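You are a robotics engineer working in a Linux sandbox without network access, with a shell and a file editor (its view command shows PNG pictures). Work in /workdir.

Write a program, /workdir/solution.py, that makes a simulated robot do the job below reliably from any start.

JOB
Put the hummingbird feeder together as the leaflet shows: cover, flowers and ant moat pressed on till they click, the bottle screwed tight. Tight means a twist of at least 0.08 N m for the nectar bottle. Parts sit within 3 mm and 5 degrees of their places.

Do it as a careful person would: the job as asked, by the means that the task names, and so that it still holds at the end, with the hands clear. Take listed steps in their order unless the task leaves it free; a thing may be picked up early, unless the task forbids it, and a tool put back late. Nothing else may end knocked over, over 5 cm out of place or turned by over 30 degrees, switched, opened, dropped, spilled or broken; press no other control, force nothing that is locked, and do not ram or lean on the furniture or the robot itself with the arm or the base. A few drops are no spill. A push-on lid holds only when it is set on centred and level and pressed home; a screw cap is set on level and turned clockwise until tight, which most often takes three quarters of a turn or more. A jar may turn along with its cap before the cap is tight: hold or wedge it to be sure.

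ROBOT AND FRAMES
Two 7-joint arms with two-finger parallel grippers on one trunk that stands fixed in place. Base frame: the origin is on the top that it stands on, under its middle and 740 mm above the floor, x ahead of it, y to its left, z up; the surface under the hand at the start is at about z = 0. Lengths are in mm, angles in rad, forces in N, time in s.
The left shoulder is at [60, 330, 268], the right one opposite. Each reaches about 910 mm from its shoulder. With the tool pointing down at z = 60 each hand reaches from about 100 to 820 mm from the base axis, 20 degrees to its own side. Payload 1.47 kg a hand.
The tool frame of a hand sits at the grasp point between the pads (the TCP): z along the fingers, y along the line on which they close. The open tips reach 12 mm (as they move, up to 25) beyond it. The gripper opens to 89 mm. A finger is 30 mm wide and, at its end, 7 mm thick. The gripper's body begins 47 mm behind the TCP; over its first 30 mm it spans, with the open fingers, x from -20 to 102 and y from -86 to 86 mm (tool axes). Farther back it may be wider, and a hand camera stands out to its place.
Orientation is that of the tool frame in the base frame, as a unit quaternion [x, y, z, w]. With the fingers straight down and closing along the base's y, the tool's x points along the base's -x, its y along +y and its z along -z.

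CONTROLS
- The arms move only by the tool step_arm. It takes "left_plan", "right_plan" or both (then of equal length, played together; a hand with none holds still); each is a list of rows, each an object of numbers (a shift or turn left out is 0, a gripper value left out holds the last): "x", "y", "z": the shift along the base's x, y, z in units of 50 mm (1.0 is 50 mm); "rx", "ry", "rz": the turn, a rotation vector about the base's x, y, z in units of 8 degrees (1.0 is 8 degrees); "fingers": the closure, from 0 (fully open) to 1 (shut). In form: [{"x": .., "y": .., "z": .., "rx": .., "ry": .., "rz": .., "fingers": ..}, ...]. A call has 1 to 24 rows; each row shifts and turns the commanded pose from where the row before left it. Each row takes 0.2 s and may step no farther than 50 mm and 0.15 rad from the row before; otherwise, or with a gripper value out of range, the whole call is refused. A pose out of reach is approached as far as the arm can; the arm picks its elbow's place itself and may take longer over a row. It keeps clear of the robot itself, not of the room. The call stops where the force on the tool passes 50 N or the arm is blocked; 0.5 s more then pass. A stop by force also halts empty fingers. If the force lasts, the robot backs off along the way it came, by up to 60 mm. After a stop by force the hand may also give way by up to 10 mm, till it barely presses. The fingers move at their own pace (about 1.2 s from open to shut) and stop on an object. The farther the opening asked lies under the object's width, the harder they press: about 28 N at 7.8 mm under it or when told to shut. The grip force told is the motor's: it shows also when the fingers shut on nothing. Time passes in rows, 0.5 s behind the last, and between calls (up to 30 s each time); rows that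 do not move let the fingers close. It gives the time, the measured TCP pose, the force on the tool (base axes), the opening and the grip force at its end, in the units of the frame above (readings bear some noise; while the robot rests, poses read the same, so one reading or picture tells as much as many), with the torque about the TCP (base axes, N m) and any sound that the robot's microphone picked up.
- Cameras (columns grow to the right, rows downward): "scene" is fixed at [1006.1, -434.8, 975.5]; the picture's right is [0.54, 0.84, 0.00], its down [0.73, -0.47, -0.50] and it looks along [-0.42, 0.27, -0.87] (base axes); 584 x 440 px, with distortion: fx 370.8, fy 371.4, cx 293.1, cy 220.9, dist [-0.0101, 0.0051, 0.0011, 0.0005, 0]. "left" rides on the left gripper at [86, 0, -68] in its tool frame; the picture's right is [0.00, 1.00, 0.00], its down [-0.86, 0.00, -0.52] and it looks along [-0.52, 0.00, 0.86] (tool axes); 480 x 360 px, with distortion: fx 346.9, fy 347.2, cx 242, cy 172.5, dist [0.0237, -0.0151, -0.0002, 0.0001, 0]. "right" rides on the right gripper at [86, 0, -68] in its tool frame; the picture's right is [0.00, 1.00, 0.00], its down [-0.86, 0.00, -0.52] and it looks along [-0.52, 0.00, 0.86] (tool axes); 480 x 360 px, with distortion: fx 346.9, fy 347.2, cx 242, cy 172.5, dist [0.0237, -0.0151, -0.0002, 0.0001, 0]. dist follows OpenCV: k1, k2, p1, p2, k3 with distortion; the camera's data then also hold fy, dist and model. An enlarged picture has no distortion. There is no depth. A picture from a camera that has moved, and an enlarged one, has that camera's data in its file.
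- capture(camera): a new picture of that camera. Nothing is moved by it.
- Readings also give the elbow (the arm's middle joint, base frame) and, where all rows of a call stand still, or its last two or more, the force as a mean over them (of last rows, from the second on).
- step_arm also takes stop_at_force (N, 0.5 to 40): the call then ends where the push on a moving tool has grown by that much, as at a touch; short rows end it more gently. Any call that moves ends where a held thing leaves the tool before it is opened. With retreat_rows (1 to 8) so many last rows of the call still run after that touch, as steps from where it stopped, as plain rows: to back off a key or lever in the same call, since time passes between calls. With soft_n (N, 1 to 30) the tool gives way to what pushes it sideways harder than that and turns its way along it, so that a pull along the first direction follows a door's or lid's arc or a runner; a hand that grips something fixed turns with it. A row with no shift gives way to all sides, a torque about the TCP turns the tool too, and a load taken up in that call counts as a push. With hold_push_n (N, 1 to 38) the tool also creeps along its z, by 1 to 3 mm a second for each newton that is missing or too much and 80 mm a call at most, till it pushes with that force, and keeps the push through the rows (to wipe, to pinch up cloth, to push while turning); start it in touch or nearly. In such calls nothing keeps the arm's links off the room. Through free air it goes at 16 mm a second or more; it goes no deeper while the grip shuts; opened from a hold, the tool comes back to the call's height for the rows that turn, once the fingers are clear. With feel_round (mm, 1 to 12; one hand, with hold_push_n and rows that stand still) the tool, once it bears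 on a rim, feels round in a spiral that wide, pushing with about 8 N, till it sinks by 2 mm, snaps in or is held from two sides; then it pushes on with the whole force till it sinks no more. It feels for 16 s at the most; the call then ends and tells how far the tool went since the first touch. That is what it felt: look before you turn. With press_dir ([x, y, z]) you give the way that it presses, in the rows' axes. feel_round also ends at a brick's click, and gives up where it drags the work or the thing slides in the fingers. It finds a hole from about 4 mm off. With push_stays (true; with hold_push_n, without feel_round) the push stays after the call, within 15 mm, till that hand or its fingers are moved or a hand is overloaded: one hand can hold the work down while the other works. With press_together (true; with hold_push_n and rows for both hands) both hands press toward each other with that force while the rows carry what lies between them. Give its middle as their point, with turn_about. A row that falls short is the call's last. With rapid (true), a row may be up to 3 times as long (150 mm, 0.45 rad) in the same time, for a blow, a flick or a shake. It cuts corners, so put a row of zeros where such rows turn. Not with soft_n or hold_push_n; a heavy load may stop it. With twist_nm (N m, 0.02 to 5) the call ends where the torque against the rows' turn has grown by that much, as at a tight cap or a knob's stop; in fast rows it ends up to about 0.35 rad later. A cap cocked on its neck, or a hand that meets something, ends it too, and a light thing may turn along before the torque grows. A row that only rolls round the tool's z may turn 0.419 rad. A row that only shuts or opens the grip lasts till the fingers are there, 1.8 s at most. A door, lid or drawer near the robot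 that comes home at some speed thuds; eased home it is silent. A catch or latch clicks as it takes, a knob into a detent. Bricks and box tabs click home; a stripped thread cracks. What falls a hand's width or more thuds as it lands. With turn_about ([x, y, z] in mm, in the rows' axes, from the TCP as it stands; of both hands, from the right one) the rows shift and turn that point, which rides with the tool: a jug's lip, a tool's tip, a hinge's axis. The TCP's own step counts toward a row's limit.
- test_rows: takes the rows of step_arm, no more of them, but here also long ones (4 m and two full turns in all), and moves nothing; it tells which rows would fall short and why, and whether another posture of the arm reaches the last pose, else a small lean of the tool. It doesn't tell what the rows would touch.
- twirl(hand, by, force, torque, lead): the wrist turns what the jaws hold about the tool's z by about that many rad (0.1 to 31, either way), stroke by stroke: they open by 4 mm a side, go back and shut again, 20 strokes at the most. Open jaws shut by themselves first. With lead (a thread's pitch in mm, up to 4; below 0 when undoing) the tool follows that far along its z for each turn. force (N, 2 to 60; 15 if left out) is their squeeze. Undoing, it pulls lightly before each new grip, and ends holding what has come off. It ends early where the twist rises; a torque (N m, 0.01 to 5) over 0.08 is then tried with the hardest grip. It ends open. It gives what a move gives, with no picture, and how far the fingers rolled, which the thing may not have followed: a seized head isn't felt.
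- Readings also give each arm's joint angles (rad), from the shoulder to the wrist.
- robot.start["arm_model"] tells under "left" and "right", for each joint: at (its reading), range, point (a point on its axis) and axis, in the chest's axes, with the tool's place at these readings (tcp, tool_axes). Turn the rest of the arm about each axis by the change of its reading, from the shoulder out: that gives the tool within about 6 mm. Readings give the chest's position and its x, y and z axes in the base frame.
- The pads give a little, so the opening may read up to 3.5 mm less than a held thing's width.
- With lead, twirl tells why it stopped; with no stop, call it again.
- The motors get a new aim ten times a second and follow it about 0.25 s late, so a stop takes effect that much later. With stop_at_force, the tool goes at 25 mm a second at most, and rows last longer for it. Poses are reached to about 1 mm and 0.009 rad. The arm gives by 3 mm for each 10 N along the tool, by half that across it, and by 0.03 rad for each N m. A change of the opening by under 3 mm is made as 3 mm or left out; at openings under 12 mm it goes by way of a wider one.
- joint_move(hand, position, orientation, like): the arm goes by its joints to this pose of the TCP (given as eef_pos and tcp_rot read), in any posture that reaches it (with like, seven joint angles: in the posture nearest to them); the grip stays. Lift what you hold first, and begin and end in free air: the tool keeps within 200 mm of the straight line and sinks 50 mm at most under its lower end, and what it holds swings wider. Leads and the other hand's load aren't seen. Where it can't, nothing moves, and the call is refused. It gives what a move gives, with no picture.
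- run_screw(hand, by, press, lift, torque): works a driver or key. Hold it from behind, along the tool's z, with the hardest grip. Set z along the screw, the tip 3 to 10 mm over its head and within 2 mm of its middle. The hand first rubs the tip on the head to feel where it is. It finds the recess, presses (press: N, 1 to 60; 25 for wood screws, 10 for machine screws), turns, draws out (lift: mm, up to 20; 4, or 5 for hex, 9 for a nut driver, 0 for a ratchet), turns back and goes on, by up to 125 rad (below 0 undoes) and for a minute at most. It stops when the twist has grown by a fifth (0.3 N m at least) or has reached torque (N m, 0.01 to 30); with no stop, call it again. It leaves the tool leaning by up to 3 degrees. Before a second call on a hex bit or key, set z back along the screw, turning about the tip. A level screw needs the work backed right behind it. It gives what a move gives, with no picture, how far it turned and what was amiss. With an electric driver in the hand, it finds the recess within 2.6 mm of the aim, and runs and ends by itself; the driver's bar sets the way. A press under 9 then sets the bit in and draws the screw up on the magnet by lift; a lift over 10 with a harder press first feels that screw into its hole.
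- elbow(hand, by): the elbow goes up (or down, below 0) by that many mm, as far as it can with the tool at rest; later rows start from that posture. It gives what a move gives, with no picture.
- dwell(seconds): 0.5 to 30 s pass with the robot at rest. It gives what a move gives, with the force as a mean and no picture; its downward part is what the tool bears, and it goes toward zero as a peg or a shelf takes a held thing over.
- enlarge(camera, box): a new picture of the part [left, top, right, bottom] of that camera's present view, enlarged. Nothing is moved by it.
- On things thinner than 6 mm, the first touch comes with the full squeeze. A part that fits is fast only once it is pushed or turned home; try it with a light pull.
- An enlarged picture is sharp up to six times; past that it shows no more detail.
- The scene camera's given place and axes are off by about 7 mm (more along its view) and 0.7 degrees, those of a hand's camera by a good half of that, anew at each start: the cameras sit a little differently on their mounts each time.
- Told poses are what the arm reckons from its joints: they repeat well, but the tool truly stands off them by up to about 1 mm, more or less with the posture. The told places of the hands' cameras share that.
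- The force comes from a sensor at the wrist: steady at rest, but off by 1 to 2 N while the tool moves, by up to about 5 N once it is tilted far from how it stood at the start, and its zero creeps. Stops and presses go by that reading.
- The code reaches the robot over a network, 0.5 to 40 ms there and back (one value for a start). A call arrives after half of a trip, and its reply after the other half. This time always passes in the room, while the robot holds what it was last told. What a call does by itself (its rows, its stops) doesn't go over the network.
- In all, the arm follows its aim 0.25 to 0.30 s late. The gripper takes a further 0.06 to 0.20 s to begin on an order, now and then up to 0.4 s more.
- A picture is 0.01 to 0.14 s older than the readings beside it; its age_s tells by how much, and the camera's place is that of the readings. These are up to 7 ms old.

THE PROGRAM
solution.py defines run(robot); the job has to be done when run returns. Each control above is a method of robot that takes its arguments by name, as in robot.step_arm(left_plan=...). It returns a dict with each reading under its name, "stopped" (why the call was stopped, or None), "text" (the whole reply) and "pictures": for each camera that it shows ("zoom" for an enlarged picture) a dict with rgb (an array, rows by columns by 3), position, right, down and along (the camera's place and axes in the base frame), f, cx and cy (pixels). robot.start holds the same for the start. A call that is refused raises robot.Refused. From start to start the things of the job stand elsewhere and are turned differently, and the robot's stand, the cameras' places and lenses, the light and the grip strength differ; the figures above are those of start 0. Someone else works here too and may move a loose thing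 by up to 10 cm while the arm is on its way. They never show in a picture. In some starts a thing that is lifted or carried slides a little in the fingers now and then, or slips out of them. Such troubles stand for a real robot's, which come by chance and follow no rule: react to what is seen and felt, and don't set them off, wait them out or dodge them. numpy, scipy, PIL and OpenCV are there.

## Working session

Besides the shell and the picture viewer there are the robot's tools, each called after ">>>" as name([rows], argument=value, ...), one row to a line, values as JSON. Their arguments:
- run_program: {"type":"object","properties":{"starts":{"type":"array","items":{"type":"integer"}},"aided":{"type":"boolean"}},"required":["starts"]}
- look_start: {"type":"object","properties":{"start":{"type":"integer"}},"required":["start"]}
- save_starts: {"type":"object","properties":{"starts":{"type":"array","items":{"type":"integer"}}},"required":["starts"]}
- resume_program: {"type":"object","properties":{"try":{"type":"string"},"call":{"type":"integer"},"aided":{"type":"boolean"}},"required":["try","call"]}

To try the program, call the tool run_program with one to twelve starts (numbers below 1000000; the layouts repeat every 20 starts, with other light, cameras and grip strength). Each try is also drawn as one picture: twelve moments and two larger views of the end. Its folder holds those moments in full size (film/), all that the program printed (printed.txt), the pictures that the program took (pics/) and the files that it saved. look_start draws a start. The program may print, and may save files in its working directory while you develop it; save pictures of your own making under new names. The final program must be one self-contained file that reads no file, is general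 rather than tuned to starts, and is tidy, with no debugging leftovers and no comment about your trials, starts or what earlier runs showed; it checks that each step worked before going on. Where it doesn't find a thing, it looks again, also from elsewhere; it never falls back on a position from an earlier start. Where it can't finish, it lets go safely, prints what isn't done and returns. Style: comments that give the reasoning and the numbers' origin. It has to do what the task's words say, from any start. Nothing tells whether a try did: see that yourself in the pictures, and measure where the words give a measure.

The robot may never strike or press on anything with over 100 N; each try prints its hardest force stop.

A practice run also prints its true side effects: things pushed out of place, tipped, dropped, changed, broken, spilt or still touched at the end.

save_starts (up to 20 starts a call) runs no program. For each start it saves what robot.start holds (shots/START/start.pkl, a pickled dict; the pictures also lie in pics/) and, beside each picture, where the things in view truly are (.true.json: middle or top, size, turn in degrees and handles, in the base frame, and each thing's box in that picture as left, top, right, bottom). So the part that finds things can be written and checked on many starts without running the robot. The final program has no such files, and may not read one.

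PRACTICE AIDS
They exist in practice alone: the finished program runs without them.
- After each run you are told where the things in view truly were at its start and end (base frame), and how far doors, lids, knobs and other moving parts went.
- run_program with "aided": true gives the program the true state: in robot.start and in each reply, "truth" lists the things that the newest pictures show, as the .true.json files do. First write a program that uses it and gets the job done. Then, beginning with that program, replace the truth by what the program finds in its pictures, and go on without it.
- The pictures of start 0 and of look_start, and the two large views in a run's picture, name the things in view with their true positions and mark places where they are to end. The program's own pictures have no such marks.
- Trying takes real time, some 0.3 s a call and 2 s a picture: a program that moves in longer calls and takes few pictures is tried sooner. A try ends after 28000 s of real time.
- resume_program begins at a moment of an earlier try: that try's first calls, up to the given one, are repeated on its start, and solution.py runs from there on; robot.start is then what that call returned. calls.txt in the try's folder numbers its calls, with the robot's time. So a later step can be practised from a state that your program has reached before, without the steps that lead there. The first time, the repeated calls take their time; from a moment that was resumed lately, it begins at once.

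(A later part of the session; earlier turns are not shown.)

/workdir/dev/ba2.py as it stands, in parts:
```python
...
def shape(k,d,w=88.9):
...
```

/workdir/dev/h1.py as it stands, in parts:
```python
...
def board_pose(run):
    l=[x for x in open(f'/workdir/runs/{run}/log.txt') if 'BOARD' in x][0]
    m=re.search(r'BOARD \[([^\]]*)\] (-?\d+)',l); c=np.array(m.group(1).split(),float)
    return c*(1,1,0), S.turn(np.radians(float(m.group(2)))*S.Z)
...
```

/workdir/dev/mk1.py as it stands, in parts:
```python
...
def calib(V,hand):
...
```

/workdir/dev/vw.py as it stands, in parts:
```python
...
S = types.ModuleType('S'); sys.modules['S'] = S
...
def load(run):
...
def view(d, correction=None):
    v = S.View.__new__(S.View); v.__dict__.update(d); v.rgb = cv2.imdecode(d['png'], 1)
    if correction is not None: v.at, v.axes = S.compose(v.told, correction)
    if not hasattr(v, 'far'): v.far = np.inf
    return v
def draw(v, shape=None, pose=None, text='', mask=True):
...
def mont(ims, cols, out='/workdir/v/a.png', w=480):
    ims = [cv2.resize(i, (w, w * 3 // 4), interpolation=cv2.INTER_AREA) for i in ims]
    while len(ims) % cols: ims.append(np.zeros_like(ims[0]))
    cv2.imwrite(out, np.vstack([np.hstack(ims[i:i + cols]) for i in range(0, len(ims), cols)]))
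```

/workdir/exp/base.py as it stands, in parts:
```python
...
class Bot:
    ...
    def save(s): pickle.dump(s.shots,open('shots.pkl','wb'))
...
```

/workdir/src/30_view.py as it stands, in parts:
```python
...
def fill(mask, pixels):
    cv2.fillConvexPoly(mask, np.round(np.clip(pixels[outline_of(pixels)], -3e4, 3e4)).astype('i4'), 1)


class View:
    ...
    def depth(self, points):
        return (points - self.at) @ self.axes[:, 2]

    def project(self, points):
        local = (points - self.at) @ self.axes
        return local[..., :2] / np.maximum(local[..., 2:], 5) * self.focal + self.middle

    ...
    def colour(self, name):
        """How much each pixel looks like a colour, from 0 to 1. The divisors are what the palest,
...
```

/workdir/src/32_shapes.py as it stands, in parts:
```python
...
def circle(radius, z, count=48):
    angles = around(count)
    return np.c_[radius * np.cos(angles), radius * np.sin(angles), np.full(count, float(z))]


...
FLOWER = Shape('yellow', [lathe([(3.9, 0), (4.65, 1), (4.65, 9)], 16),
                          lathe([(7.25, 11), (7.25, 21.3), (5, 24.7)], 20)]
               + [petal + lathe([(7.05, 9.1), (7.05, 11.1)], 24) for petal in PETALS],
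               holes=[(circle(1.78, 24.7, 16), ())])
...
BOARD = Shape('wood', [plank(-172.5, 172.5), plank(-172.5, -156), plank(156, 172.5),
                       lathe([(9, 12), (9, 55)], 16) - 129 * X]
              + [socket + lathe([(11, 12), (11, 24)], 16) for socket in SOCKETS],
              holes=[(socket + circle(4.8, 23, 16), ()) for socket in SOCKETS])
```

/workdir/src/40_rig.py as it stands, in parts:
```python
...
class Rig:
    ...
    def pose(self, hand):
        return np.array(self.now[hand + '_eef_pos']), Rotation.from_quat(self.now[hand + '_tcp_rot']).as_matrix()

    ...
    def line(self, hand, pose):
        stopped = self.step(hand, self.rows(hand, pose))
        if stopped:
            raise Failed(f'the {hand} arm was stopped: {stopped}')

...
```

View /workdir/v/a.png

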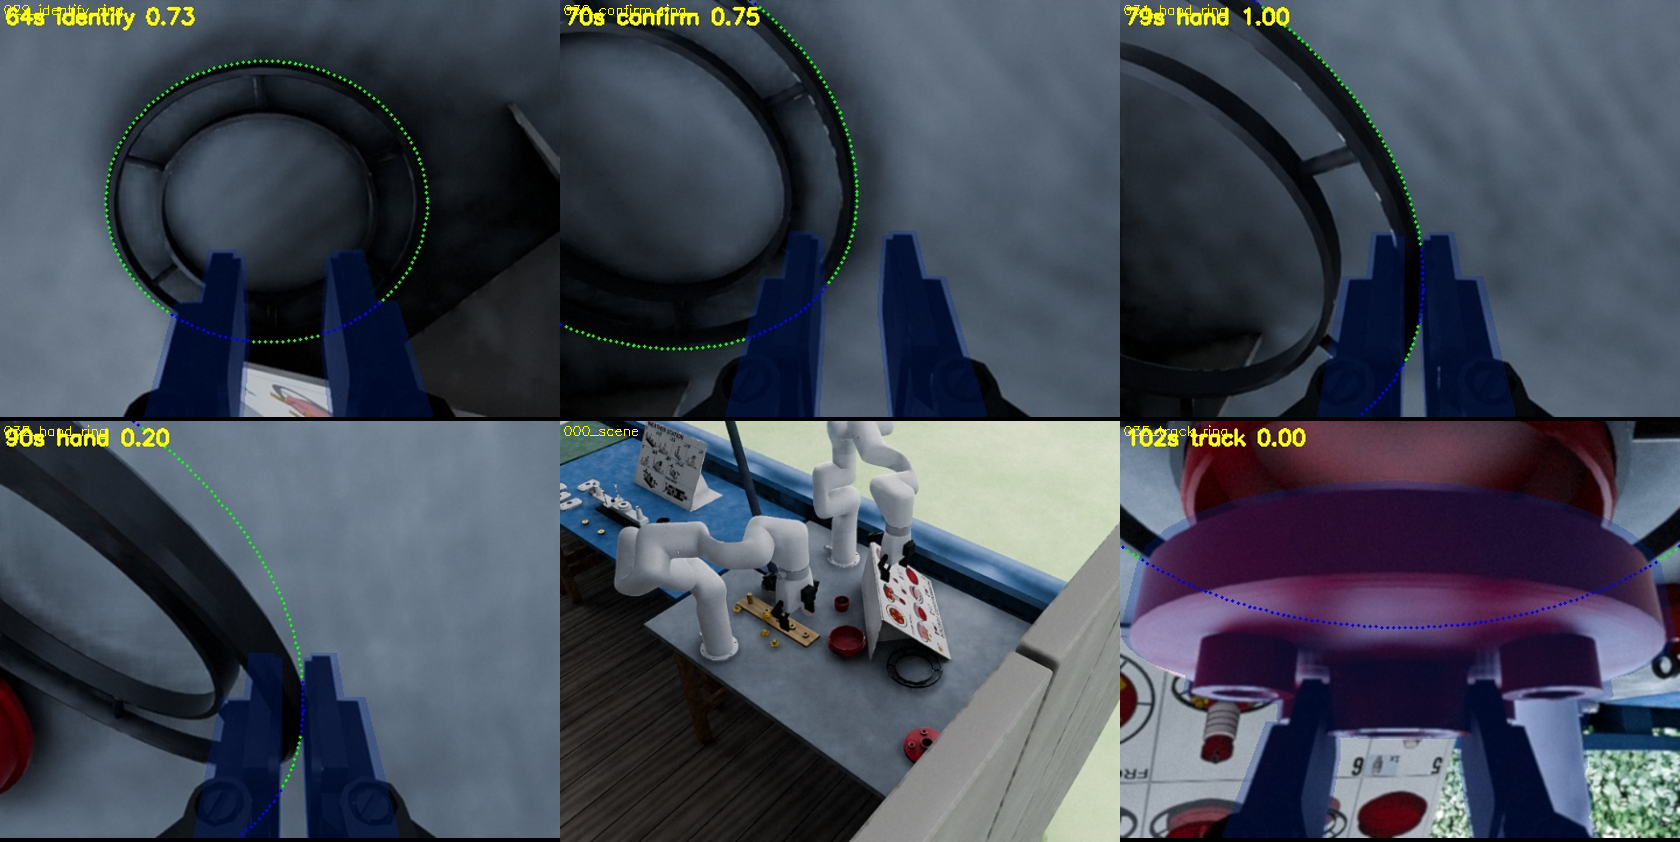

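```bash
cd /workdir; for s in 1 4; do echo == $s; grep -E "SEE|SPOT|PRINT|HAND|PLAN" runs/016_start$s/log.txt | cut -c1-150 | awk '$1>90' | head -75; done
```

```text
== 1
 90.9 HAND cover v33 d [ 0.2 -0.1 -0.9] [ 0.  -1.   0.3] shares ['0.99', '0.99'] err [ 0.9 -0.6  0.4] tilt 0
 96.8 HAND cover v34 d [ 0.7 -0.  -0.6] [-0.1  0.4 -0.2] shares ['0.92', '0.92'] err [ 0.2 -1.8  1.2] tilt 0
 96.8 SEE track ring v35 [ 452.1 -147.4   27.4] tilt 0.0 low 18.3 share 1.00 err [ 0.1 -2.4 -0.6] tilt 0 
109.0 SEE identify flower v36 [ 145.2 -122.5   24.3] tilt 35.2 low 12.0 share 0.87 err [ 1.2 -1.5 -0.7] tilt 7 
109.0 PLAN flower ('right', 'grip 1', array([ 473.5, -184.6,   45. ]), 0.0, True) cpu 0.5
114.9 SEE confirm flower v37 [ 145.1 -122.4   24.3] tilt 34.2 low 11.9 share 0.40 err [ 1.1 -1.4 -0.7] tilt 7 LOW
114.9 PRINT the flowers: the flower is no longer as it was
116.3 SEE identify flower v38 [  -7.2 -130.4   24.3] tilt 0.0 low 12.0 share 0.99 err [-0.2  0.6 -0.7] tilt 0 
116.3 PLAN flower ('right', 'grip 3', array([ 473.5, -184.6,   45. ]), 0.0, True) cpu 0.3
123.8 SEE confirm flower v39 [  -7.3 -130.4   24.4] tilt 0.0 low 12.1 share 0.48 err [-0.3  0.6 -0.6] tilt 0 LOW
123.8 PRINT the flowers: the flower is no longer as it was
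127.6 SEE identify flower v40 [237.7  52.4  12.3] tilt 0.0 low -0.1 share 1.00 err [ 0.7  0.4 -0.7] tilt 0 
127.6 PLAN flower ('right', 'grip 0', array([ 473.5, -184.6,   45. ]), 0.0, True) cpu 0.2
130.9 SEE confirm flower v41 [237.6  52.4  12.2] tilt 0.0 low -0.1 share 0.99 err [ 0.6  0.4 -0.8] tilt 0 
136.5 HAND flower v42 d [-0.6 -0.   0.5] [-0.   0.2  0.1] shares ['1.00', '1.00'] err [-0.8 -0.3 -1.3] tilt 0
139.2 HAND flower v43 d [ 0.9 -0.  -0.7] [-0.  -0.1  0.2] shares ['0.84', '0.84'] err [ 1.1 -0.1 -0.3] tilt 0
139.2 SEE track cover v44 [ 452.2 -146.2   45. ] tilt 0.0 low 29.9 share 0.96 err [ 1.2 -1.2 -0. ] tilt 0 
149.2 SEE identify flower v45 [361.6   3.   12.3] tilt 0.0 low -0.1 share 0.97 err [ 0.6  0.  -0.7] tilt 0 
149.2 PLAN flower ('right', 'grip 0', array([ 489.4, -124.9,   45. ]), 0.0, True) cpu 0.1
151.6 SEE confirm flower v46 [361.7   3.2  12.3] tilt 0.0 low -0.1 share 0.97 err [ 0.7  0.2 -0.7] tilt 0 
157.8 HAND flower v47 d [ 0.7 -0.1  0.9] [-0.  -0.3  0.2] shares ['0.91', '0.91'] err [ 0.1  0.5 -0.5] tilt 0
160.3 HAND flower v48 d [ 1.1  0.  -0.9] [-0.   0.3  0. ] shares ['0.99', '0.99'] err [ 0.9 -0.6  0.3] tilt 1
160.3 SEE track cover v49 [ 451.4 -146.9   45. ] tilt 0.0 low 30.0 share 0.93 err [1.4 0.1 0. ] tilt 0 
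169.7 SPOT flower [ 139.2 -124.5   24.4] v50
172.2 SEE identify flower v51 [ 144.  -120.6   24.7] tilt 8.0 low 12.0 share 1.00 err [ 0.   0.4 -0.3] tilt 7 
172.2 PLAN flower ('right', 'grip 3', array([ 431.2, -109.1,   45. ]), 0.0, True) cpu 0.4
174.9 SEE confirm flower v52 [ 144.  -120.7   24.7] tilt 8.0 low 11.9 share 0.95 err [ 0.   0.3 -0.3] tilt 7 
180.5 HAND flower v53 d [ 0.2 -0.   0.5] [-0.1 -0.7  0.7] shares ['1.00', '1.00'] err [-0.3 -0.4 -0.3] tilt 7
183.0 HAND flower v54 d [-0.3  0.2  0.4] [-0.1 -0.4  0.3] shares ['0.76', '0.72'] err [-0.2 -0.5 -0.9] tilt 1
183.0 SEE track cover v55 [ 451.9 -147.5   45.1] tilt 0.0 low 30.1 share 0.99 err [ 0.9 -0.5  0.1] tilt 0 
198.2 SPOT flower [  -5.2 -132.4   24.4] v56
200.5 SEE identify flower v57 [  -6.2 -130.3   24.3] tilt 0.0 low 12.0 share 0.98 err [ 0.8  0.7 -0.7] tilt 0 
200.5 PLAN flower ('right', 'grip 3', array([ 413.9, -167.5,   45. ]), 0.0, True) cpu 0.3
207.5 SEE confirm flower v58 [  -6.3 -130.7   25.1] tilt 0.6 low 12.8 share 0.18 err [0.7 0.3 0.1] tilt 0 LOW
207.5 PRINT the flowers: the flower is no longer as it was
215.3 SPOT flower [  -8.2 -128.3   24.4] v59
220.4 SEE identify flower v60 [  -6.5 -130.1   24.3] tilt 0.0 low 12.0 share 0.91 err [ 0.5  0.9 -0.7] tilt 0 
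220.4 PLAN flower ('right', 'grip 3', array([ 413.9, -167.5,   45. ]), 0.0, True) cpu 0.4
228.7 SEE confirm flower v61 [  -6.7 -130.1   24.4] tilt 0.0 low 12.1 share 0.48 err [ 0.3  0.9 -0.6] tilt 0 LOW
228.7 PRINT the flowers: the flower is no longer as it was
234.6 SPOT flower [  -8.5 -132.1   24.4] v62
236.3 SEE identify flower v63 [  -6.4 -130.4   24.3] tilt 0.0 low 12.0 share 1.00 err [ 0.6  0.6 -0.7] tilt 0 
236.3 PLAN flower ('right', 'grip 3', array([ 413.9, -167.5,   45. ]), 0.0, True) cpu 0.4
242.7 SEE confirm flower v64 [  -6.6 -130.4   24.5] tilt 0.0 low 12.1 share 0.42 err [ 0.4  0.6 -0.5] tilt 0 LOW
242.7 PRINT the flowers: the flower is no longer as it was
247.3 SPOT flower [  -8.4 -132.4   24.4] v65
250.3 SEE identify flower v66 [  -6.3 -130.4   24.3] tilt 0.0 low 12.0 share 0.97 err [ 0.7  0.6 -0.7] tilt 0 
250.3 PLAN flower ('right', 'grip 3', array([ 413.9, -167.5,   45. ]), 0.0, True) cpu 0.4
262.2 SEE confirm flower v67 [  -6.3 -130.5   24.4] tilt 0.0 low 12.0 share 0.18 err [ 0.7  0.5 -0.6] tilt 0 LOW
262.2 PRINT the flowers: the flower is no longer as it was
270.1 SPOT flower None v68
271.0 SPOT flower None v69
280.7 SPOT flower None v70
317.1 SPOT flower [ 482.  -166.    55.4] v86
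322.1 SEE identify flower v87 [ 492.4 -130.1   54. ] tilt 35.6 low 41.7 share 0.77 err [ 2.4 -2.1 -4. ] tilt 0 
322.1 PLAN flower ('right', 'grip 0', array([ 413.9, -167.5,   45. ]), 0.0, True) cpu 0.2
325.2 SEE confirm flower v88 [ 489.8 -129.1   55.4] tilt 35.6 low 43.1 share 0.05 err [-0.2 -1.1 -2.6] tilt 0 LOW
325.2 PRINT the flowers: the flower is no longer as it was
329.2 SPOT flower None v89
331.6 SPOT flower None v90
333.9 SPOT flower None v91
366.9 SPOT flower None v107
366.9 PRINT the flowers: the flower is nowhere to be seen
374.0 SPOT flower None v108
374.9 SPOT flower None v109
377.3 SPOT flower None v110
413.0 SPOT flower None v126
413.0 PRINT the flowers: the flower is nowhere to be seen
418.4 SPOT flower None v127
420.7 SPOT flower None v128
423.6 SPOT flower None v129
457.2 SPOT flower None v145
457.2 PRINT the flowers: the flower is nowhere to be seen
464.1 SPOT flower None v146
465.0 SPOT flower None v147
== 4
 90.9 SEE identify cover v40 [ 344.9 -216.5   15. ] tilt 0.0 low -0.0 share 1.00 err [ 2.9 -1.5 -0. ] tilt 0 
 90.9 PLAN cover ('right', 'grip 0', array([371.1, 179.9,  30. ]), 0.0, True) cpu 0.1
 93.8 SEE confirm cover v41 [ 344.9 -216.1   14.9] tilt 0.0 low -0.1 share 0.96 err [ 2.9 -1.1 -0.1] tilt 0 
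100.0 HAND cover v42 d [-1. -0.  0.] [-0.   0.5 -0.3] shares ['1.00', '1.00'] err [ 1.1 -0.7 -0. ] tilt 0
102.2 HAND cover v43 d [ 0.1  0.  -0.1] [-0. -0. -0.] shares ['0.92', '0.92'] err [ 2.6 -0.2 -0.6] tilt 0
102.2 SEE track ring v44 [371.2 179.7  27.2] tilt 0.0 low 18.1 share 1.00 err [ 2.2 -0.3 -0.8] tilt 0 
130.2 SEE identify flower v45 [159.5 633.3  12.3] tilt 0.0 low -0.0 share 0.98 err [ 0.5  0.3 -0.7] tilt 0 
130.2 PLAN flower ('left', 'grip 0', array([387.7, 219.4,  45. ]), 0.0, True) cpu 0.1
134.0 SEE confirm flower v46 [159.6 633.2  12.4] tilt 0.0 low 0.1 share 0.99 err [ 0.6  0.2 -0.6] tilt 0 
139.6 HAND flower v47 d [ 0.3 -0.  -0.3] [ 0.   0.1 -0.2] shares ['0.95', '0.86'] err [ 0.1  0.  -0.5] tilt 0
143.3 HAND flower v48 d [-0.1  0.  -0. ] [ 0.  -0.4 -0.2] shares ['0.85', '0.84'] err [-0.5  0.6  0.1] tilt 1
143.3 SEE track cover v49 [370.2 182.3  45.1] tilt 0.1 low 30.0 share 1.00 err [-0.8 -0.7  0.1] tilt 0 
153.1 SEE identify flower v50 [359.9 532.5  12.3] tilt 0.0 low -0.0 share 0.86 err [-0.1 -0.5 -0.7] tilt 0 
153.1 SEE identify moat v51 [338.8 463.4  27.9] tilt 0.0 low -0.1 share 1.00 err [-0.2 -0.6 -0.1] tilt 0 
153.1 PLAN flower ('left', 'grip 0', array([330.7, 199. ,  45. ]), 0.0, True) cpu 0.1
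155.6 SEE confirm flower v52 [359.9 532.7  12.3] tilt 0.0 low -0.0 share 0.86 err [-0.1 -0.3 -0.7] tilt 0 
161.3 HAND flower v53 d [-0.2  0.1  0.5] [ 0.  -0.  -0.4] shares ['1.00', '1.00'] err [-0.   0.1 -0.6] tilt 0
163.3 HAND flower v54 d [ 0.1 -0.2  1.6] [ 0.  -0.3 -0.5] shares ['0.85', '0.85'] err [-0.6 -0.5  0.5] tilt 0
163.3 SEE track cover v55 [366.  183.5  45. ] tilt 0.1 low 29.9 share 0.98 err [-0.  -0.5 -0. ] tilt 0 
175.5 SEE identify flower v56 [171.4 261.4  12.4] tilt 0.0 low 0.0 share 0.99 err [ 2.4  0.4 -0.6] tilt 0 
175.5 PLAN flower ('right', 'grip 1', array([350.3, 143.6,  45. ]), 0.0, True) cpu 0.2
178.6 SEE confirm flower v57 [171.  261.1  12.3] tilt 0.0 low -0.1 share 0.99 err [ 2.   0.1 -0.7] tilt 0 
184.3 HAND flower v58 d [-1.5  0.1 -0.4] [ 0.   0.2 -0.6] shares ['1.00', '1.00'] err [ 2.  -0.4 -0.7] tilt 1
186.0 HAND flower v59 d [-0. -0. -0.] [ 0.  -0.2 -0.2] shares ['1.00', '1.00'] err [ 1.1 -0.8  0.4] tilt 1
186.0 SEE track cover v60 [367.6 183.6  45. ] tilt 0.1 low 29.8 share 0.99 err [ 1.6 -0.4 -0. ] tilt 0 
197.1 SEE identify flower v61 [187.7 472.   12.6] tilt 47.6 low -0.1 share 0.62 err [-72.3  34.    0.6] tilt 41 
197.1 PLAN flower ('left', 'grip 8', array([407.6, 167.9,  45. ]), 0.0, True) cpu 0.4
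204.5 SEE confirm flower v62 [187.1 476.   24.6] tilt 48.1 low 12.0 share 0.01 err [-72.9  38.   12.6] tilt 41 LOW
204.5 PRINT the flowers: the flower is no longer as it was
208.9 SPOT flower [257.7 446.   12.3] v63
210.6 SEE identify flower v64 [205.7 415.5  23.4] tilt 126.9 low 12.0 share 0.35 err [-54.3 -22.5  11.4] tilt 41 LOW
213.4 SPOT flower [263.7 428.   12.3] v65
214.7 SEE identify flower v66 [260.2 431.4  11. ] tilt 123.8 low -0.0 share 0.46 err [ 0.2 -6.6 -1. ] tilt 41 LOW
225.1 SPOT flower [309.7 186.   55.4] v67
231.1 SEE identify flower v68 [323.1 204.1  55.4] tilt 0.0 low 43.0 share 0.91 err [ 0.1  1.1 -2.6] tilt 0 
231.1 PLAN flower ('left', 'grip 0', array([407.6, 167.9,  45. ]), 0.0, True) cpu 0.5
234.6 SEE confirm flower v69 [323.  202.3  58.1] tilt 1.1 low 45.7 share 0.77 err [ 0.  -0.7  0.1] tilt 0 
240.2 HAND flower v70 d [ 0.6 -0.1 -0.3] [-0.   0.4  0.5] shares ['1.00', '1.00'] err [-0.1 -0.5  0.1] tilt 0
241.5 HAND flower v71 d [ 0.2  0.  -0.2] [-0.   0.1  0.2] shares ['1.00', '1.00'] err [-0.6 -1.  -0.3] tilt 1
241.5 SEE track cover v72 [367.8 184.6  45. ] tilt 0.0 low 30.0 share 0.16 err [-83.2  15.6 -33. ] tilt 1 LOW
247.3 SEE identify cover v73 [358.  144.9  45. ] tilt 0.0 low 30.0 share 0.03 err [  48.  -202.1 -474. ] tilt 1 LOW
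250.6 SPOT cover None v74
251.4 SPOT cover None v75
253.7 SPOT cover None v76
285.4 SPOT cover None v92
285.4 PRINT the flowers: the cover is nowhere to be seen
293.0 SEE identify flower v93 [410.4  34.9  11.9] tilt 44.1 low -0.1 share 0.47 err [ 33.4   2.9 -46.1] tilt 0 LOW
294.9 SPOT flower [372.8 -35.5  12.3] v94
299.3 SEE identify flower v95 [319.1 -22.8  12.4] tilt 0.0 low 0.0 share 0.51 err [-37.9   2.2 -45.6] tilt 0 LOW
301.2 SPOT flower [334.8 -33.5  12.3] v96
303.6 SEE identify flower v97 [355.9 -55.6  11.1] tilt 122.8 low -0.0 share 0.54 err [ -1.1 -30.6 -46.9] tilt 0 LOW
307.9 SPOT flower [300.8  84.5  12.3] v98
310.1 SEE identify flower v99 [321.   72.7  11.9] tilt 42.6 low -0.1 share 0.41 err [  2.   20.7 -46.1] tilt 0 LOW
346.8 SPOT flower None v115
346.8 PRINT the flowers: the flower is nowhere to be seen
350.0 SPOT flower [302.8  54.5  12.3] v116
351.7 SEE identify flower v117 [290.   49.5  11.3] tilt 120.9 low -0.1 share 0.41 err [-29.   -2.5 -46.7] tilt 0 LOW
355.2 SPOT flower [372.8 -55.5  12.3] v118
357.6 SEE identify flower v119 [349.4 -41.8  12.1] tilt 38.3 low -0.0 share 0.41 err [ -7.6 -16.8 -45.9] tilt 0 LOW
361.4 SPOT flower [334.8 -57.5  12.3] v120
364.7 SEE identify flower v121 [382.6 -20.3  11.9] tilt 40.4 low 0.0 share 0.55 err [ 25.6   4.7 -46.1] tilt 0 LOW
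400.4 SPOT flower None v137
400.4 PRINT the flowers: the flower is nowhere to be seen
403.3 SPOT flower [332.8  52.5  12.3] v138
406.2 SEE identify flower v139 [323.4  84.8  11.2] tilt 122.5 low -0.0 share 0.57 err [  4.4  32.8 -46.8] tilt 0 
406.2 PLAN flower None cpu 0.3
406.2 PLAN flower ('left', 'grip 19', array([295.,  45.,   0.]), None, False) cpu 0.7
410.3 SEE confirm flower v140 [323.4  84.9  11.4] tilt 123.3 low -0.0 share 0.07 err [  4.4  32.9 -46.6] tilt 0 LOW
410.3 PRINT the flowers: the flower is no longer as it was
412.0 SPOT flower [393.4  42.8  12.3] v141
415.0 SEE identify flower v142 [339.3  24.8  11.1] tilt 124.4 low 0.0 share 0.44 err [ 20.3 -27.2 -46.9] tilt 0 LOW
416.9 SPOT flower [291.4  44.8  12.3] v143
419.4 SEE identify flower v144 [320.   17.6  12.6] tilt 49.3 low -0.0 share 0.56 err [  1.  -34.4 -45.4] tilt 0 
419.4 PLAN flower ('left', 'grip 1', array([407.6, 167.9,  45. ]), 0.0, True) cpu 0.2
424.1 SEE confirm flower v145 [320.   17.7  12.7] tilt 49.6 low -0.0 share 0.08 err [  1.  -34.3 -45.3] tilt 0 LOW
```

```bash
cd /workdir/dev; cat > g1.py <<'E'
from vw import *
V,F=load('016_start4'); ims=[]
for i in (61,63,64,65,66,50):
    v=view(V[i]); ims.append(draw(v,text=str(i),mask=False)); c=v.colour('yellow'); ims.append(cv2.cvtColor((c*255).astype('u1'),cv2.COLOR_GRAY2BGR))
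mont(ims,4,w=440)
E
python3 g1.py
```

```text
(no output)
```

View /workdir/v/a.png

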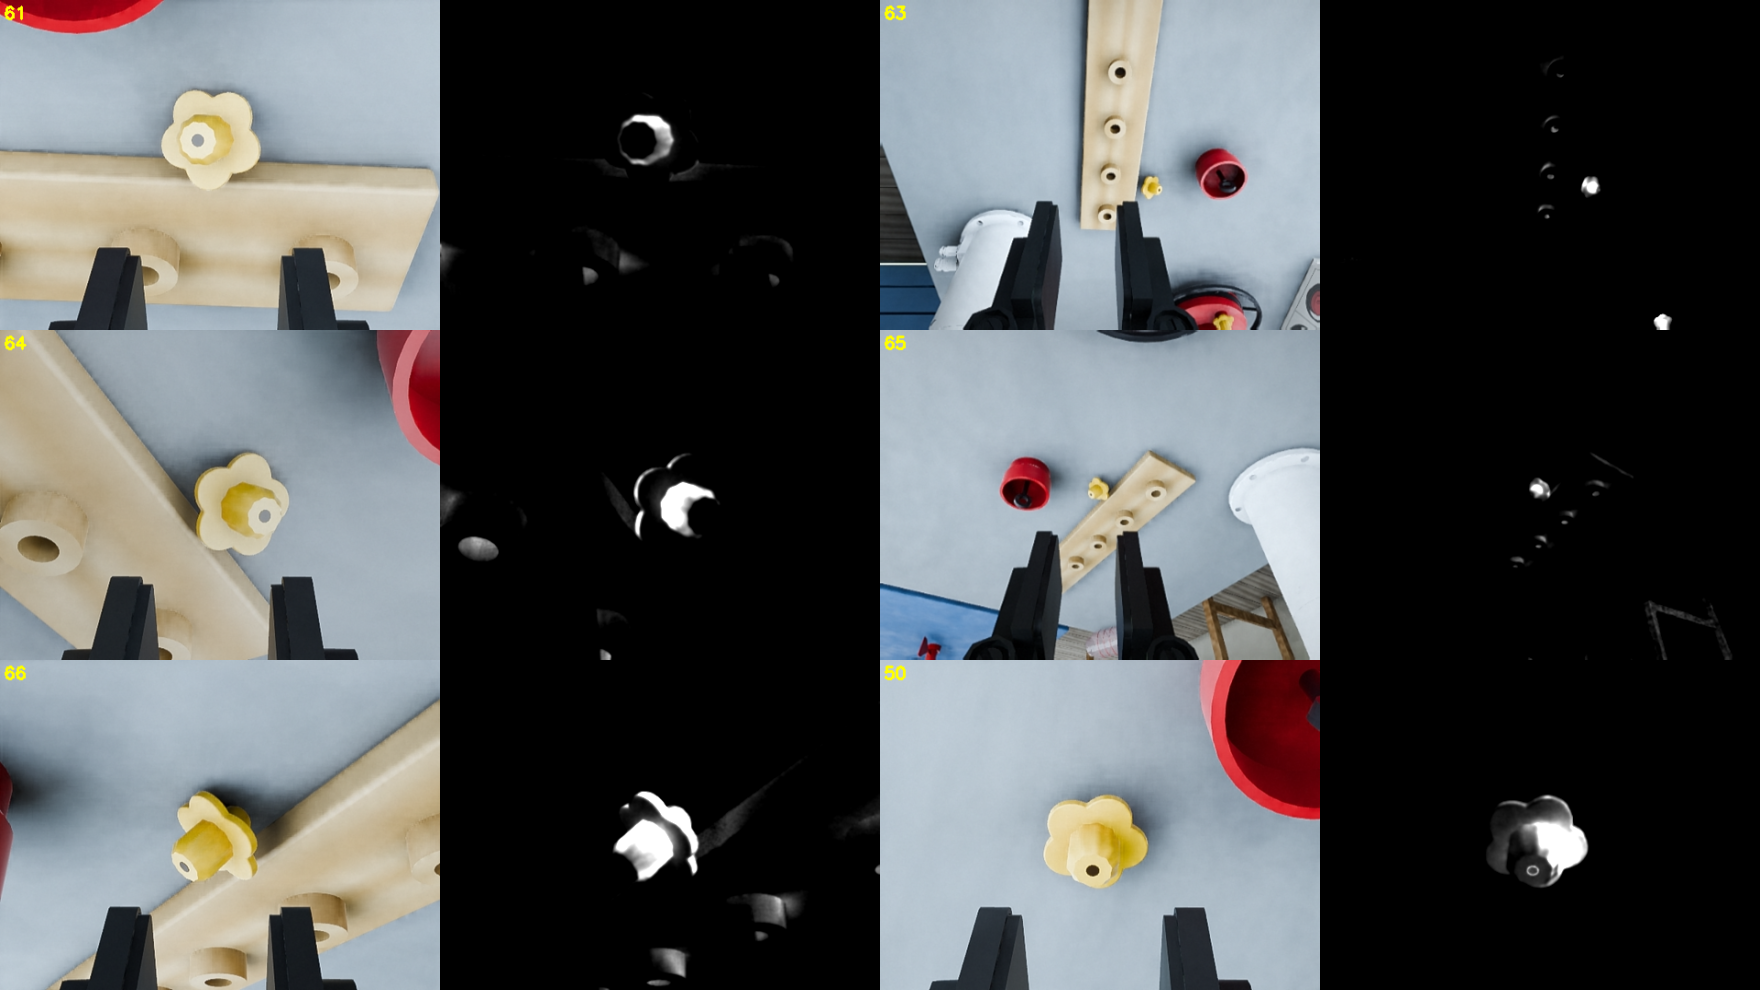

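```bash
cd /workdir/dev; cat > g2.py <<'E'
from vw import *
from h1 import board_pose
import re
rng=np.random.default_rng(0); D=[]
for s in range(8):
    run=f'016_start{s}'; V,F=load(run); C=pickle.load(open(f'/workdir/runs/{run}/calib.pkl','rb')); B=board_pose(run); n=0
    for f in F:
        w,name=f['name'].split('_')
        if name!='flower' or w=='hand': continue
        d=V[f['id']]; v=view(d); share=float(f['text'].split()[-1]); pose=f['pose']
        m=np.zeros(v.rgb.shape[:2],'u1')
        if s==4 and f['id'] in(61,64,66):
            c={61:(230,150),64:(262,190),66:(238,195)}[f['id']]; cv2.circle(m,c,36,1,-1)
        elif share<0.8: continue
        else:
            for p in S.FLOWER.pieces: S.fill(m,v.project(pose[0]+p@pose[1].T))
            m=cv2.erode(m,np.ones((7,7),'u1'))
        n+=1
        if n>14: break
        b=np.zeros_like(m); P=B[0]+(S.BOARD.pieces[0]*(.9,.8,1))@B[1].T
        if v.depth(P).min()>10: S.fill(b,v.project(P))
        far=cv2.dilate(m,np.ones((41,41),'u1'))==0
        ok=v.robot_mask==0; rgb=cv2.GaussianBlur(v.rgb.astype('f4'),(0,0),.8)
        red,green,blue=np.moveaxis(v.logs,-1,0); t=np.dstack([red+blue-2*green,green-blue]); grey=(np.abs(t)<(0.2,0.35)).all(-1)&(green>np.log(60))
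        g=np.median(rgb[grey],0)
        for lab,mm in ((0,(m>0)&ok),(1,(b>0)&far&ok),(2,(b==0)&far&ok)):
            px=rgb[mm]
            if len(px)>100:
                px=px[rng.choice(len(px),200)]; D.append(np.c_[np.full(200,s),np.full(200,f['id']),np.full(200,lab),px,np.tile(g,(200,1))])
D=np.vstack(D); np.save('g2.npy',D); print(D.shape)
E
python3 g2.py; cat > g3.py <<'E'
import numpy as np,cv2
D=np.load('g2.npy'); ims=[]
def T(x,top): return np.log((x+12)/(1-x/top))
for top in (1e9,275):
  for s in range(8):
    d=D[D[:,0]==s]; L=T(d[:,3:6],top)-T(d[:,6:9],top); mg=L[:,0]+L[:,2]-2*L[:,1]; y=L[:,1]-L[:,2]
    im=np.full((400,440,3),255,'u1')
    for k in np.arange(-2,2.1,.5): cv2.line(im,(int(320+k*150),0),(int(320+k*150),400),(220,220,220) if k else (0,0,0)); cv2.line(im,(0,int(340-k*150)),(440,int(340-k*150)),(220,220,220) if k else (0,0,0))
    for i in np.random.permutation(len(d)): cv2.circle(im,(int(320+mg[i]*150),int(340-y[i]*150)),1,[(0,160,0),(0,0,255),(200,100,0)][int(d[i,2])],-1)
    cv2.putText(im,f'{s} {top}',(4,20),0,.6,(0,0,0),2); ims.append(im)
cv2.imwrite('../v/a.png',np.vstack([np.hstack(ims[i:i+4]) for i in range(0,16,4)]))
E
python3 g3.py
```

```text
(40400, 9)
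```

View /workdir/v/a.png

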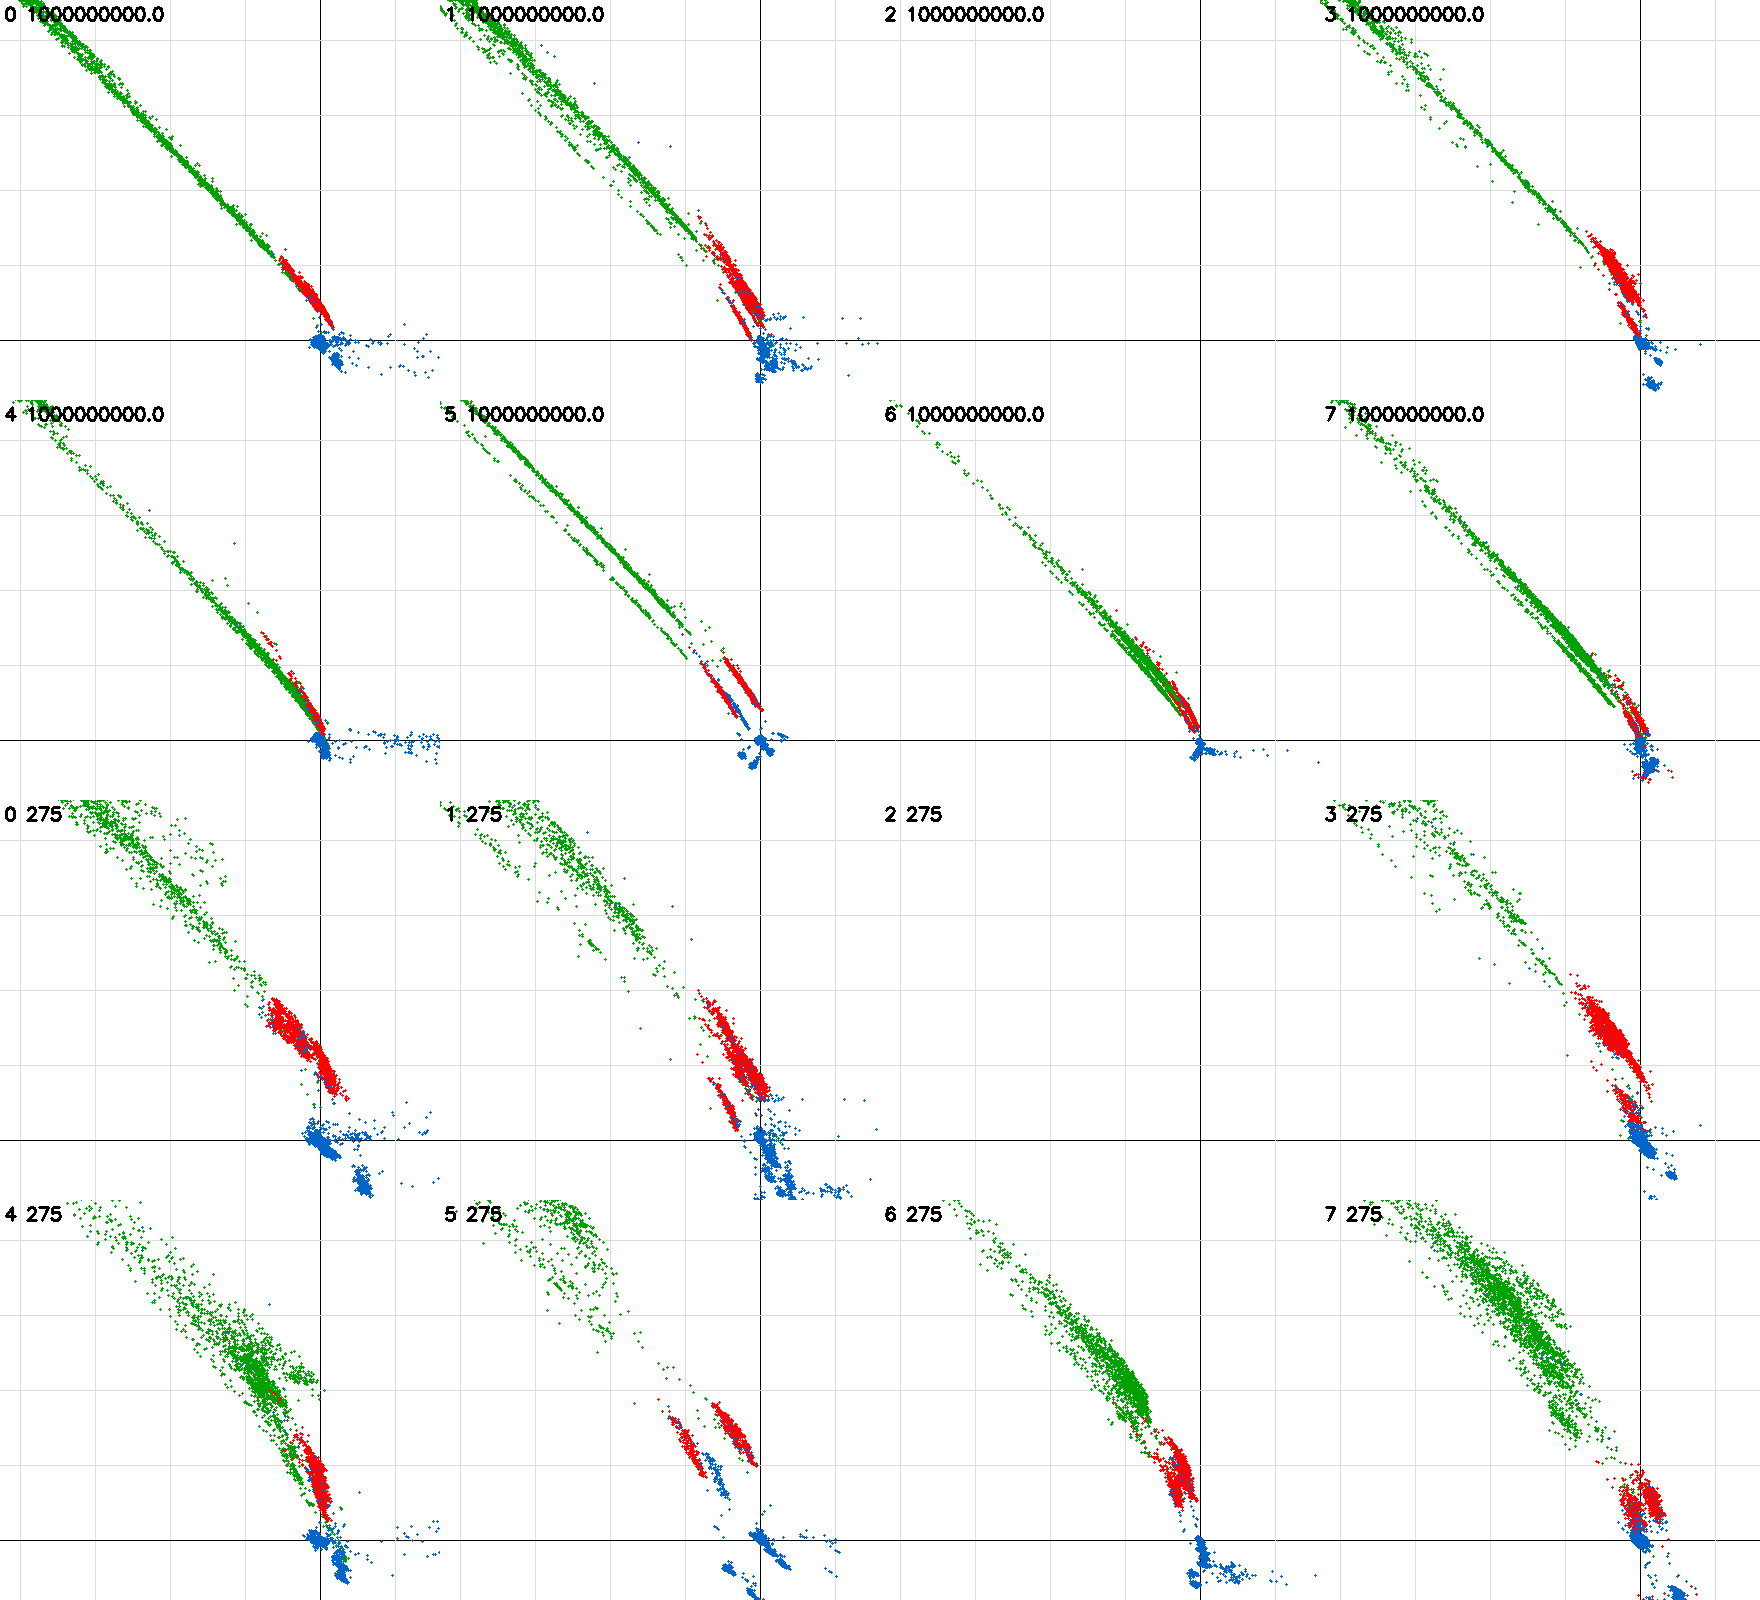

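```bash
cd /workdir/dev; cat > g4.py <<'E'
import numpy as np
from scipy.optimize import minimize
np.set_printoptions(precision=2,suppress=True,linewidth=200)
D=np.load('g2.npy'); t=(D[:,2]==0)*1.
for top in (260,265,275,290):
  T=lambda x: np.log((x+12)/(1-x/top))
  A=T(D[:,3:6]); L=A-T(D[:,6:9]); mg=L[:,0]+L[:,2]-2*L[:,1]; y=L[:,1]-L[:,2]
  for name,F in (('y',np.c_[y]),('y mg',np.c_[y,mg]),('y mg abs',np.c_[y,mg,A[:,1]]),('y mg rel',np.c_[y,mg,L[:,1]]),('y abs',np.c_[y,A[:,1]])):
    F=np.c_[F,np.ones(len(F))]
    f=lambda w:np.mean(np.abs(1/(1+np.exp(-np.clip(F@w,-30,30)))-t)**2)+1e-5*w[:-1]@w[:-1]
    w=minimize(f,np.r_[5,np.zeros(F.shape[1]-2),-4]).x; p=F@w>0
    hard=np.isin(D[:,1],(61,64,66))&(D[:,0]==4)
    print(top,name,w/w[0],'k %.1f'%w[0],'miss',np.array([1-p[(D[:,0]==s)&(t==1)].mean() for s in (0,1,3,4,5,6,7)]),'hard %.2f'%(1-p[hard&(t==1)].mean()),'wood',np.array([p[(D[:,0]==s)&(D[:,2]==1)].mean() for s in (0,1,3,4,5,6,7)]))
E
python3 g4.py
```

```text
260 y [ 1.   -0.94] k 11.2 miss [0.   0.01 0.01 0.15 0.01 0.09 0.06] hard 0.50 wood [0.03 0.01 0.03 0.01 0.01 0.   0.  ]
260 y mg [ 1.   -0.41 -1.07] k 10.4 miss [0.   0.01 0.01 0.16 0.01 0.05 0.04] hard 0.49 wood [0.02 0.01 0.03 0.01 0.03 0.   0.  ]
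260 y mg abs [ 1.   -0.81  0.54 -4.55] k 7.2 miss [0.01 0.02 0.02 0.07 0.01 0.02 0.02] hard 0.22 wood [0. 0. 0. 0. 0. 0. 0.]
260 y mg rel [ 1.   -0.56  0.47 -1.2 ] k 9.4 miss [0.01 0.01 0.01 0.12 0.01 0.02 0.02] hard 0.40 wood [0.   0.   0.01 0.   0.01 0.   0.  ]
260 y abs [ 1.    0.37 -3.19] k 10.4 miss [0.01 0.02 0.02 0.08 0.01 0.02 0.02] hard 0.24 wood [0.02 0.   0.   0.   0.   0.   0.  ]
265 y [ 1.   -0.92] k 11.4 miss [0.   0.01 0.01 0.15 0.01 0.1  0.06] hard 0.50 wood [0.03 0.01 0.03 0.01 0.01 0.   0.  ]
265 y mg [ 1.   -0.54 -1.09] k 10.0 miss [0.   0.01 0.01 0.17 0.01 0.06 0.04] hard 0.49 wood [0.02 0.01 0.04 0.01 0.04 0.   0.  ]
265 y mg abs [ 1.   -0.89  0.59 -4.83] k 6.9 miss [0.01 0.02 0.02 0.07 0.01 0.02 0.02] hard 0.22 wood [0.   0.   0.   0.   0.01 0.   0.  ]
265 y mg rel [ 1.   -0.68  0.52 -1.23] k 8.7 miss [0.01 0.01 0.01 0.13 0.01 0.02 0.02] hard 0.43 wood [0.   0.   0.01 0.   0.03 0.   0.  ]
265 y abs [ 1.    0.4  -3.34] k 10.5 miss [0.01 0.02 0.02 0.08 0.01 0.02 0.02] hard 0.24 wood [0.02 0.   0.   0.   0.   0.   0.  ]
275 y [ 1.   -0.88] k 11.4 miss [0.   0.01 0.01 0.16 0.01 0.13 0.06] hard 0.52 wood [0.03 0.01 0.05 0.01 0.02 0.   0.  ]
275 y mg [ 1.   -0.82 -1.14] k 8.9 miss [0.   0.01 0.01 0.18 0.01 0.06 0.03] hard 0.50 wood [0.02 0.01 0.04 0.01 0.06 0.   0.  ]
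275 y mg abs [ 1.   -0.97  0.67 -5.29] k 6.7 miss [0.01 0.02 0.02 0.07 0.01 0.01 0.02] hard 0.22 wood [0.   0.   0.   0.   0.01 0.   0.  ]
275 y mg rel [ 1.   -0.84  0.58 -1.25] k 8.0 miss [0.01 0.01 0.01 0.14 0.01 0.02 0.02] hard 0.45 wood [0.   0.   0.01 0.   0.06 0.   0.  ]
275 y abs [ 1.    0.45 -3.6 ] k 10.6 miss [0.01 0.02 0.02 0.07 0.02 0.02 0.02] hard 0.23 wood [0.02 0.   0.   0.   0.   0.   0.  ]
290 y [ 1.   -0.83] k 11.4 miss [0.   0.01 0.01 0.18 0.01 0.16 0.07] hard 0.54 wood [0.04 0.02 0.07 0.01 0.03 0.   0.  ]
290 y mg [ 1.   -1.34 -1.26] k 7.0 miss [0.   0.01 0.01 0.2  0.01 0.06 0.03] hard 0.51 wood [0.01 0.02 0.05 0.01 0.11 0.01 0.  ]
290 y mg abs [ 1.   -1.04  0.78 -5.85] k 6.5 miss [0.01 0.02 0.02 0.07 0.01 0.01 0.02] hard 0.22 wood [0.   0.   0.   0.   0.01 0.   0.  ]
290 y mg rel [ 1.   -1.08  0.66 -1.28] k 7.2 miss [0.01 0.01 0.01 0.15 0.01 0.03 0.02] hard 0.49 wood [0.   0.   0.01 0.   0.1  0.   0.  ]
290 y abs [ 1.    0.51 -3.91] k 10.8 miss [0.01 0.02 0.02 0.07 0.02 0.02 0.02] hard 0.23 wood [0.02 0.   0.   0.   0.   0.   0.  ]
```

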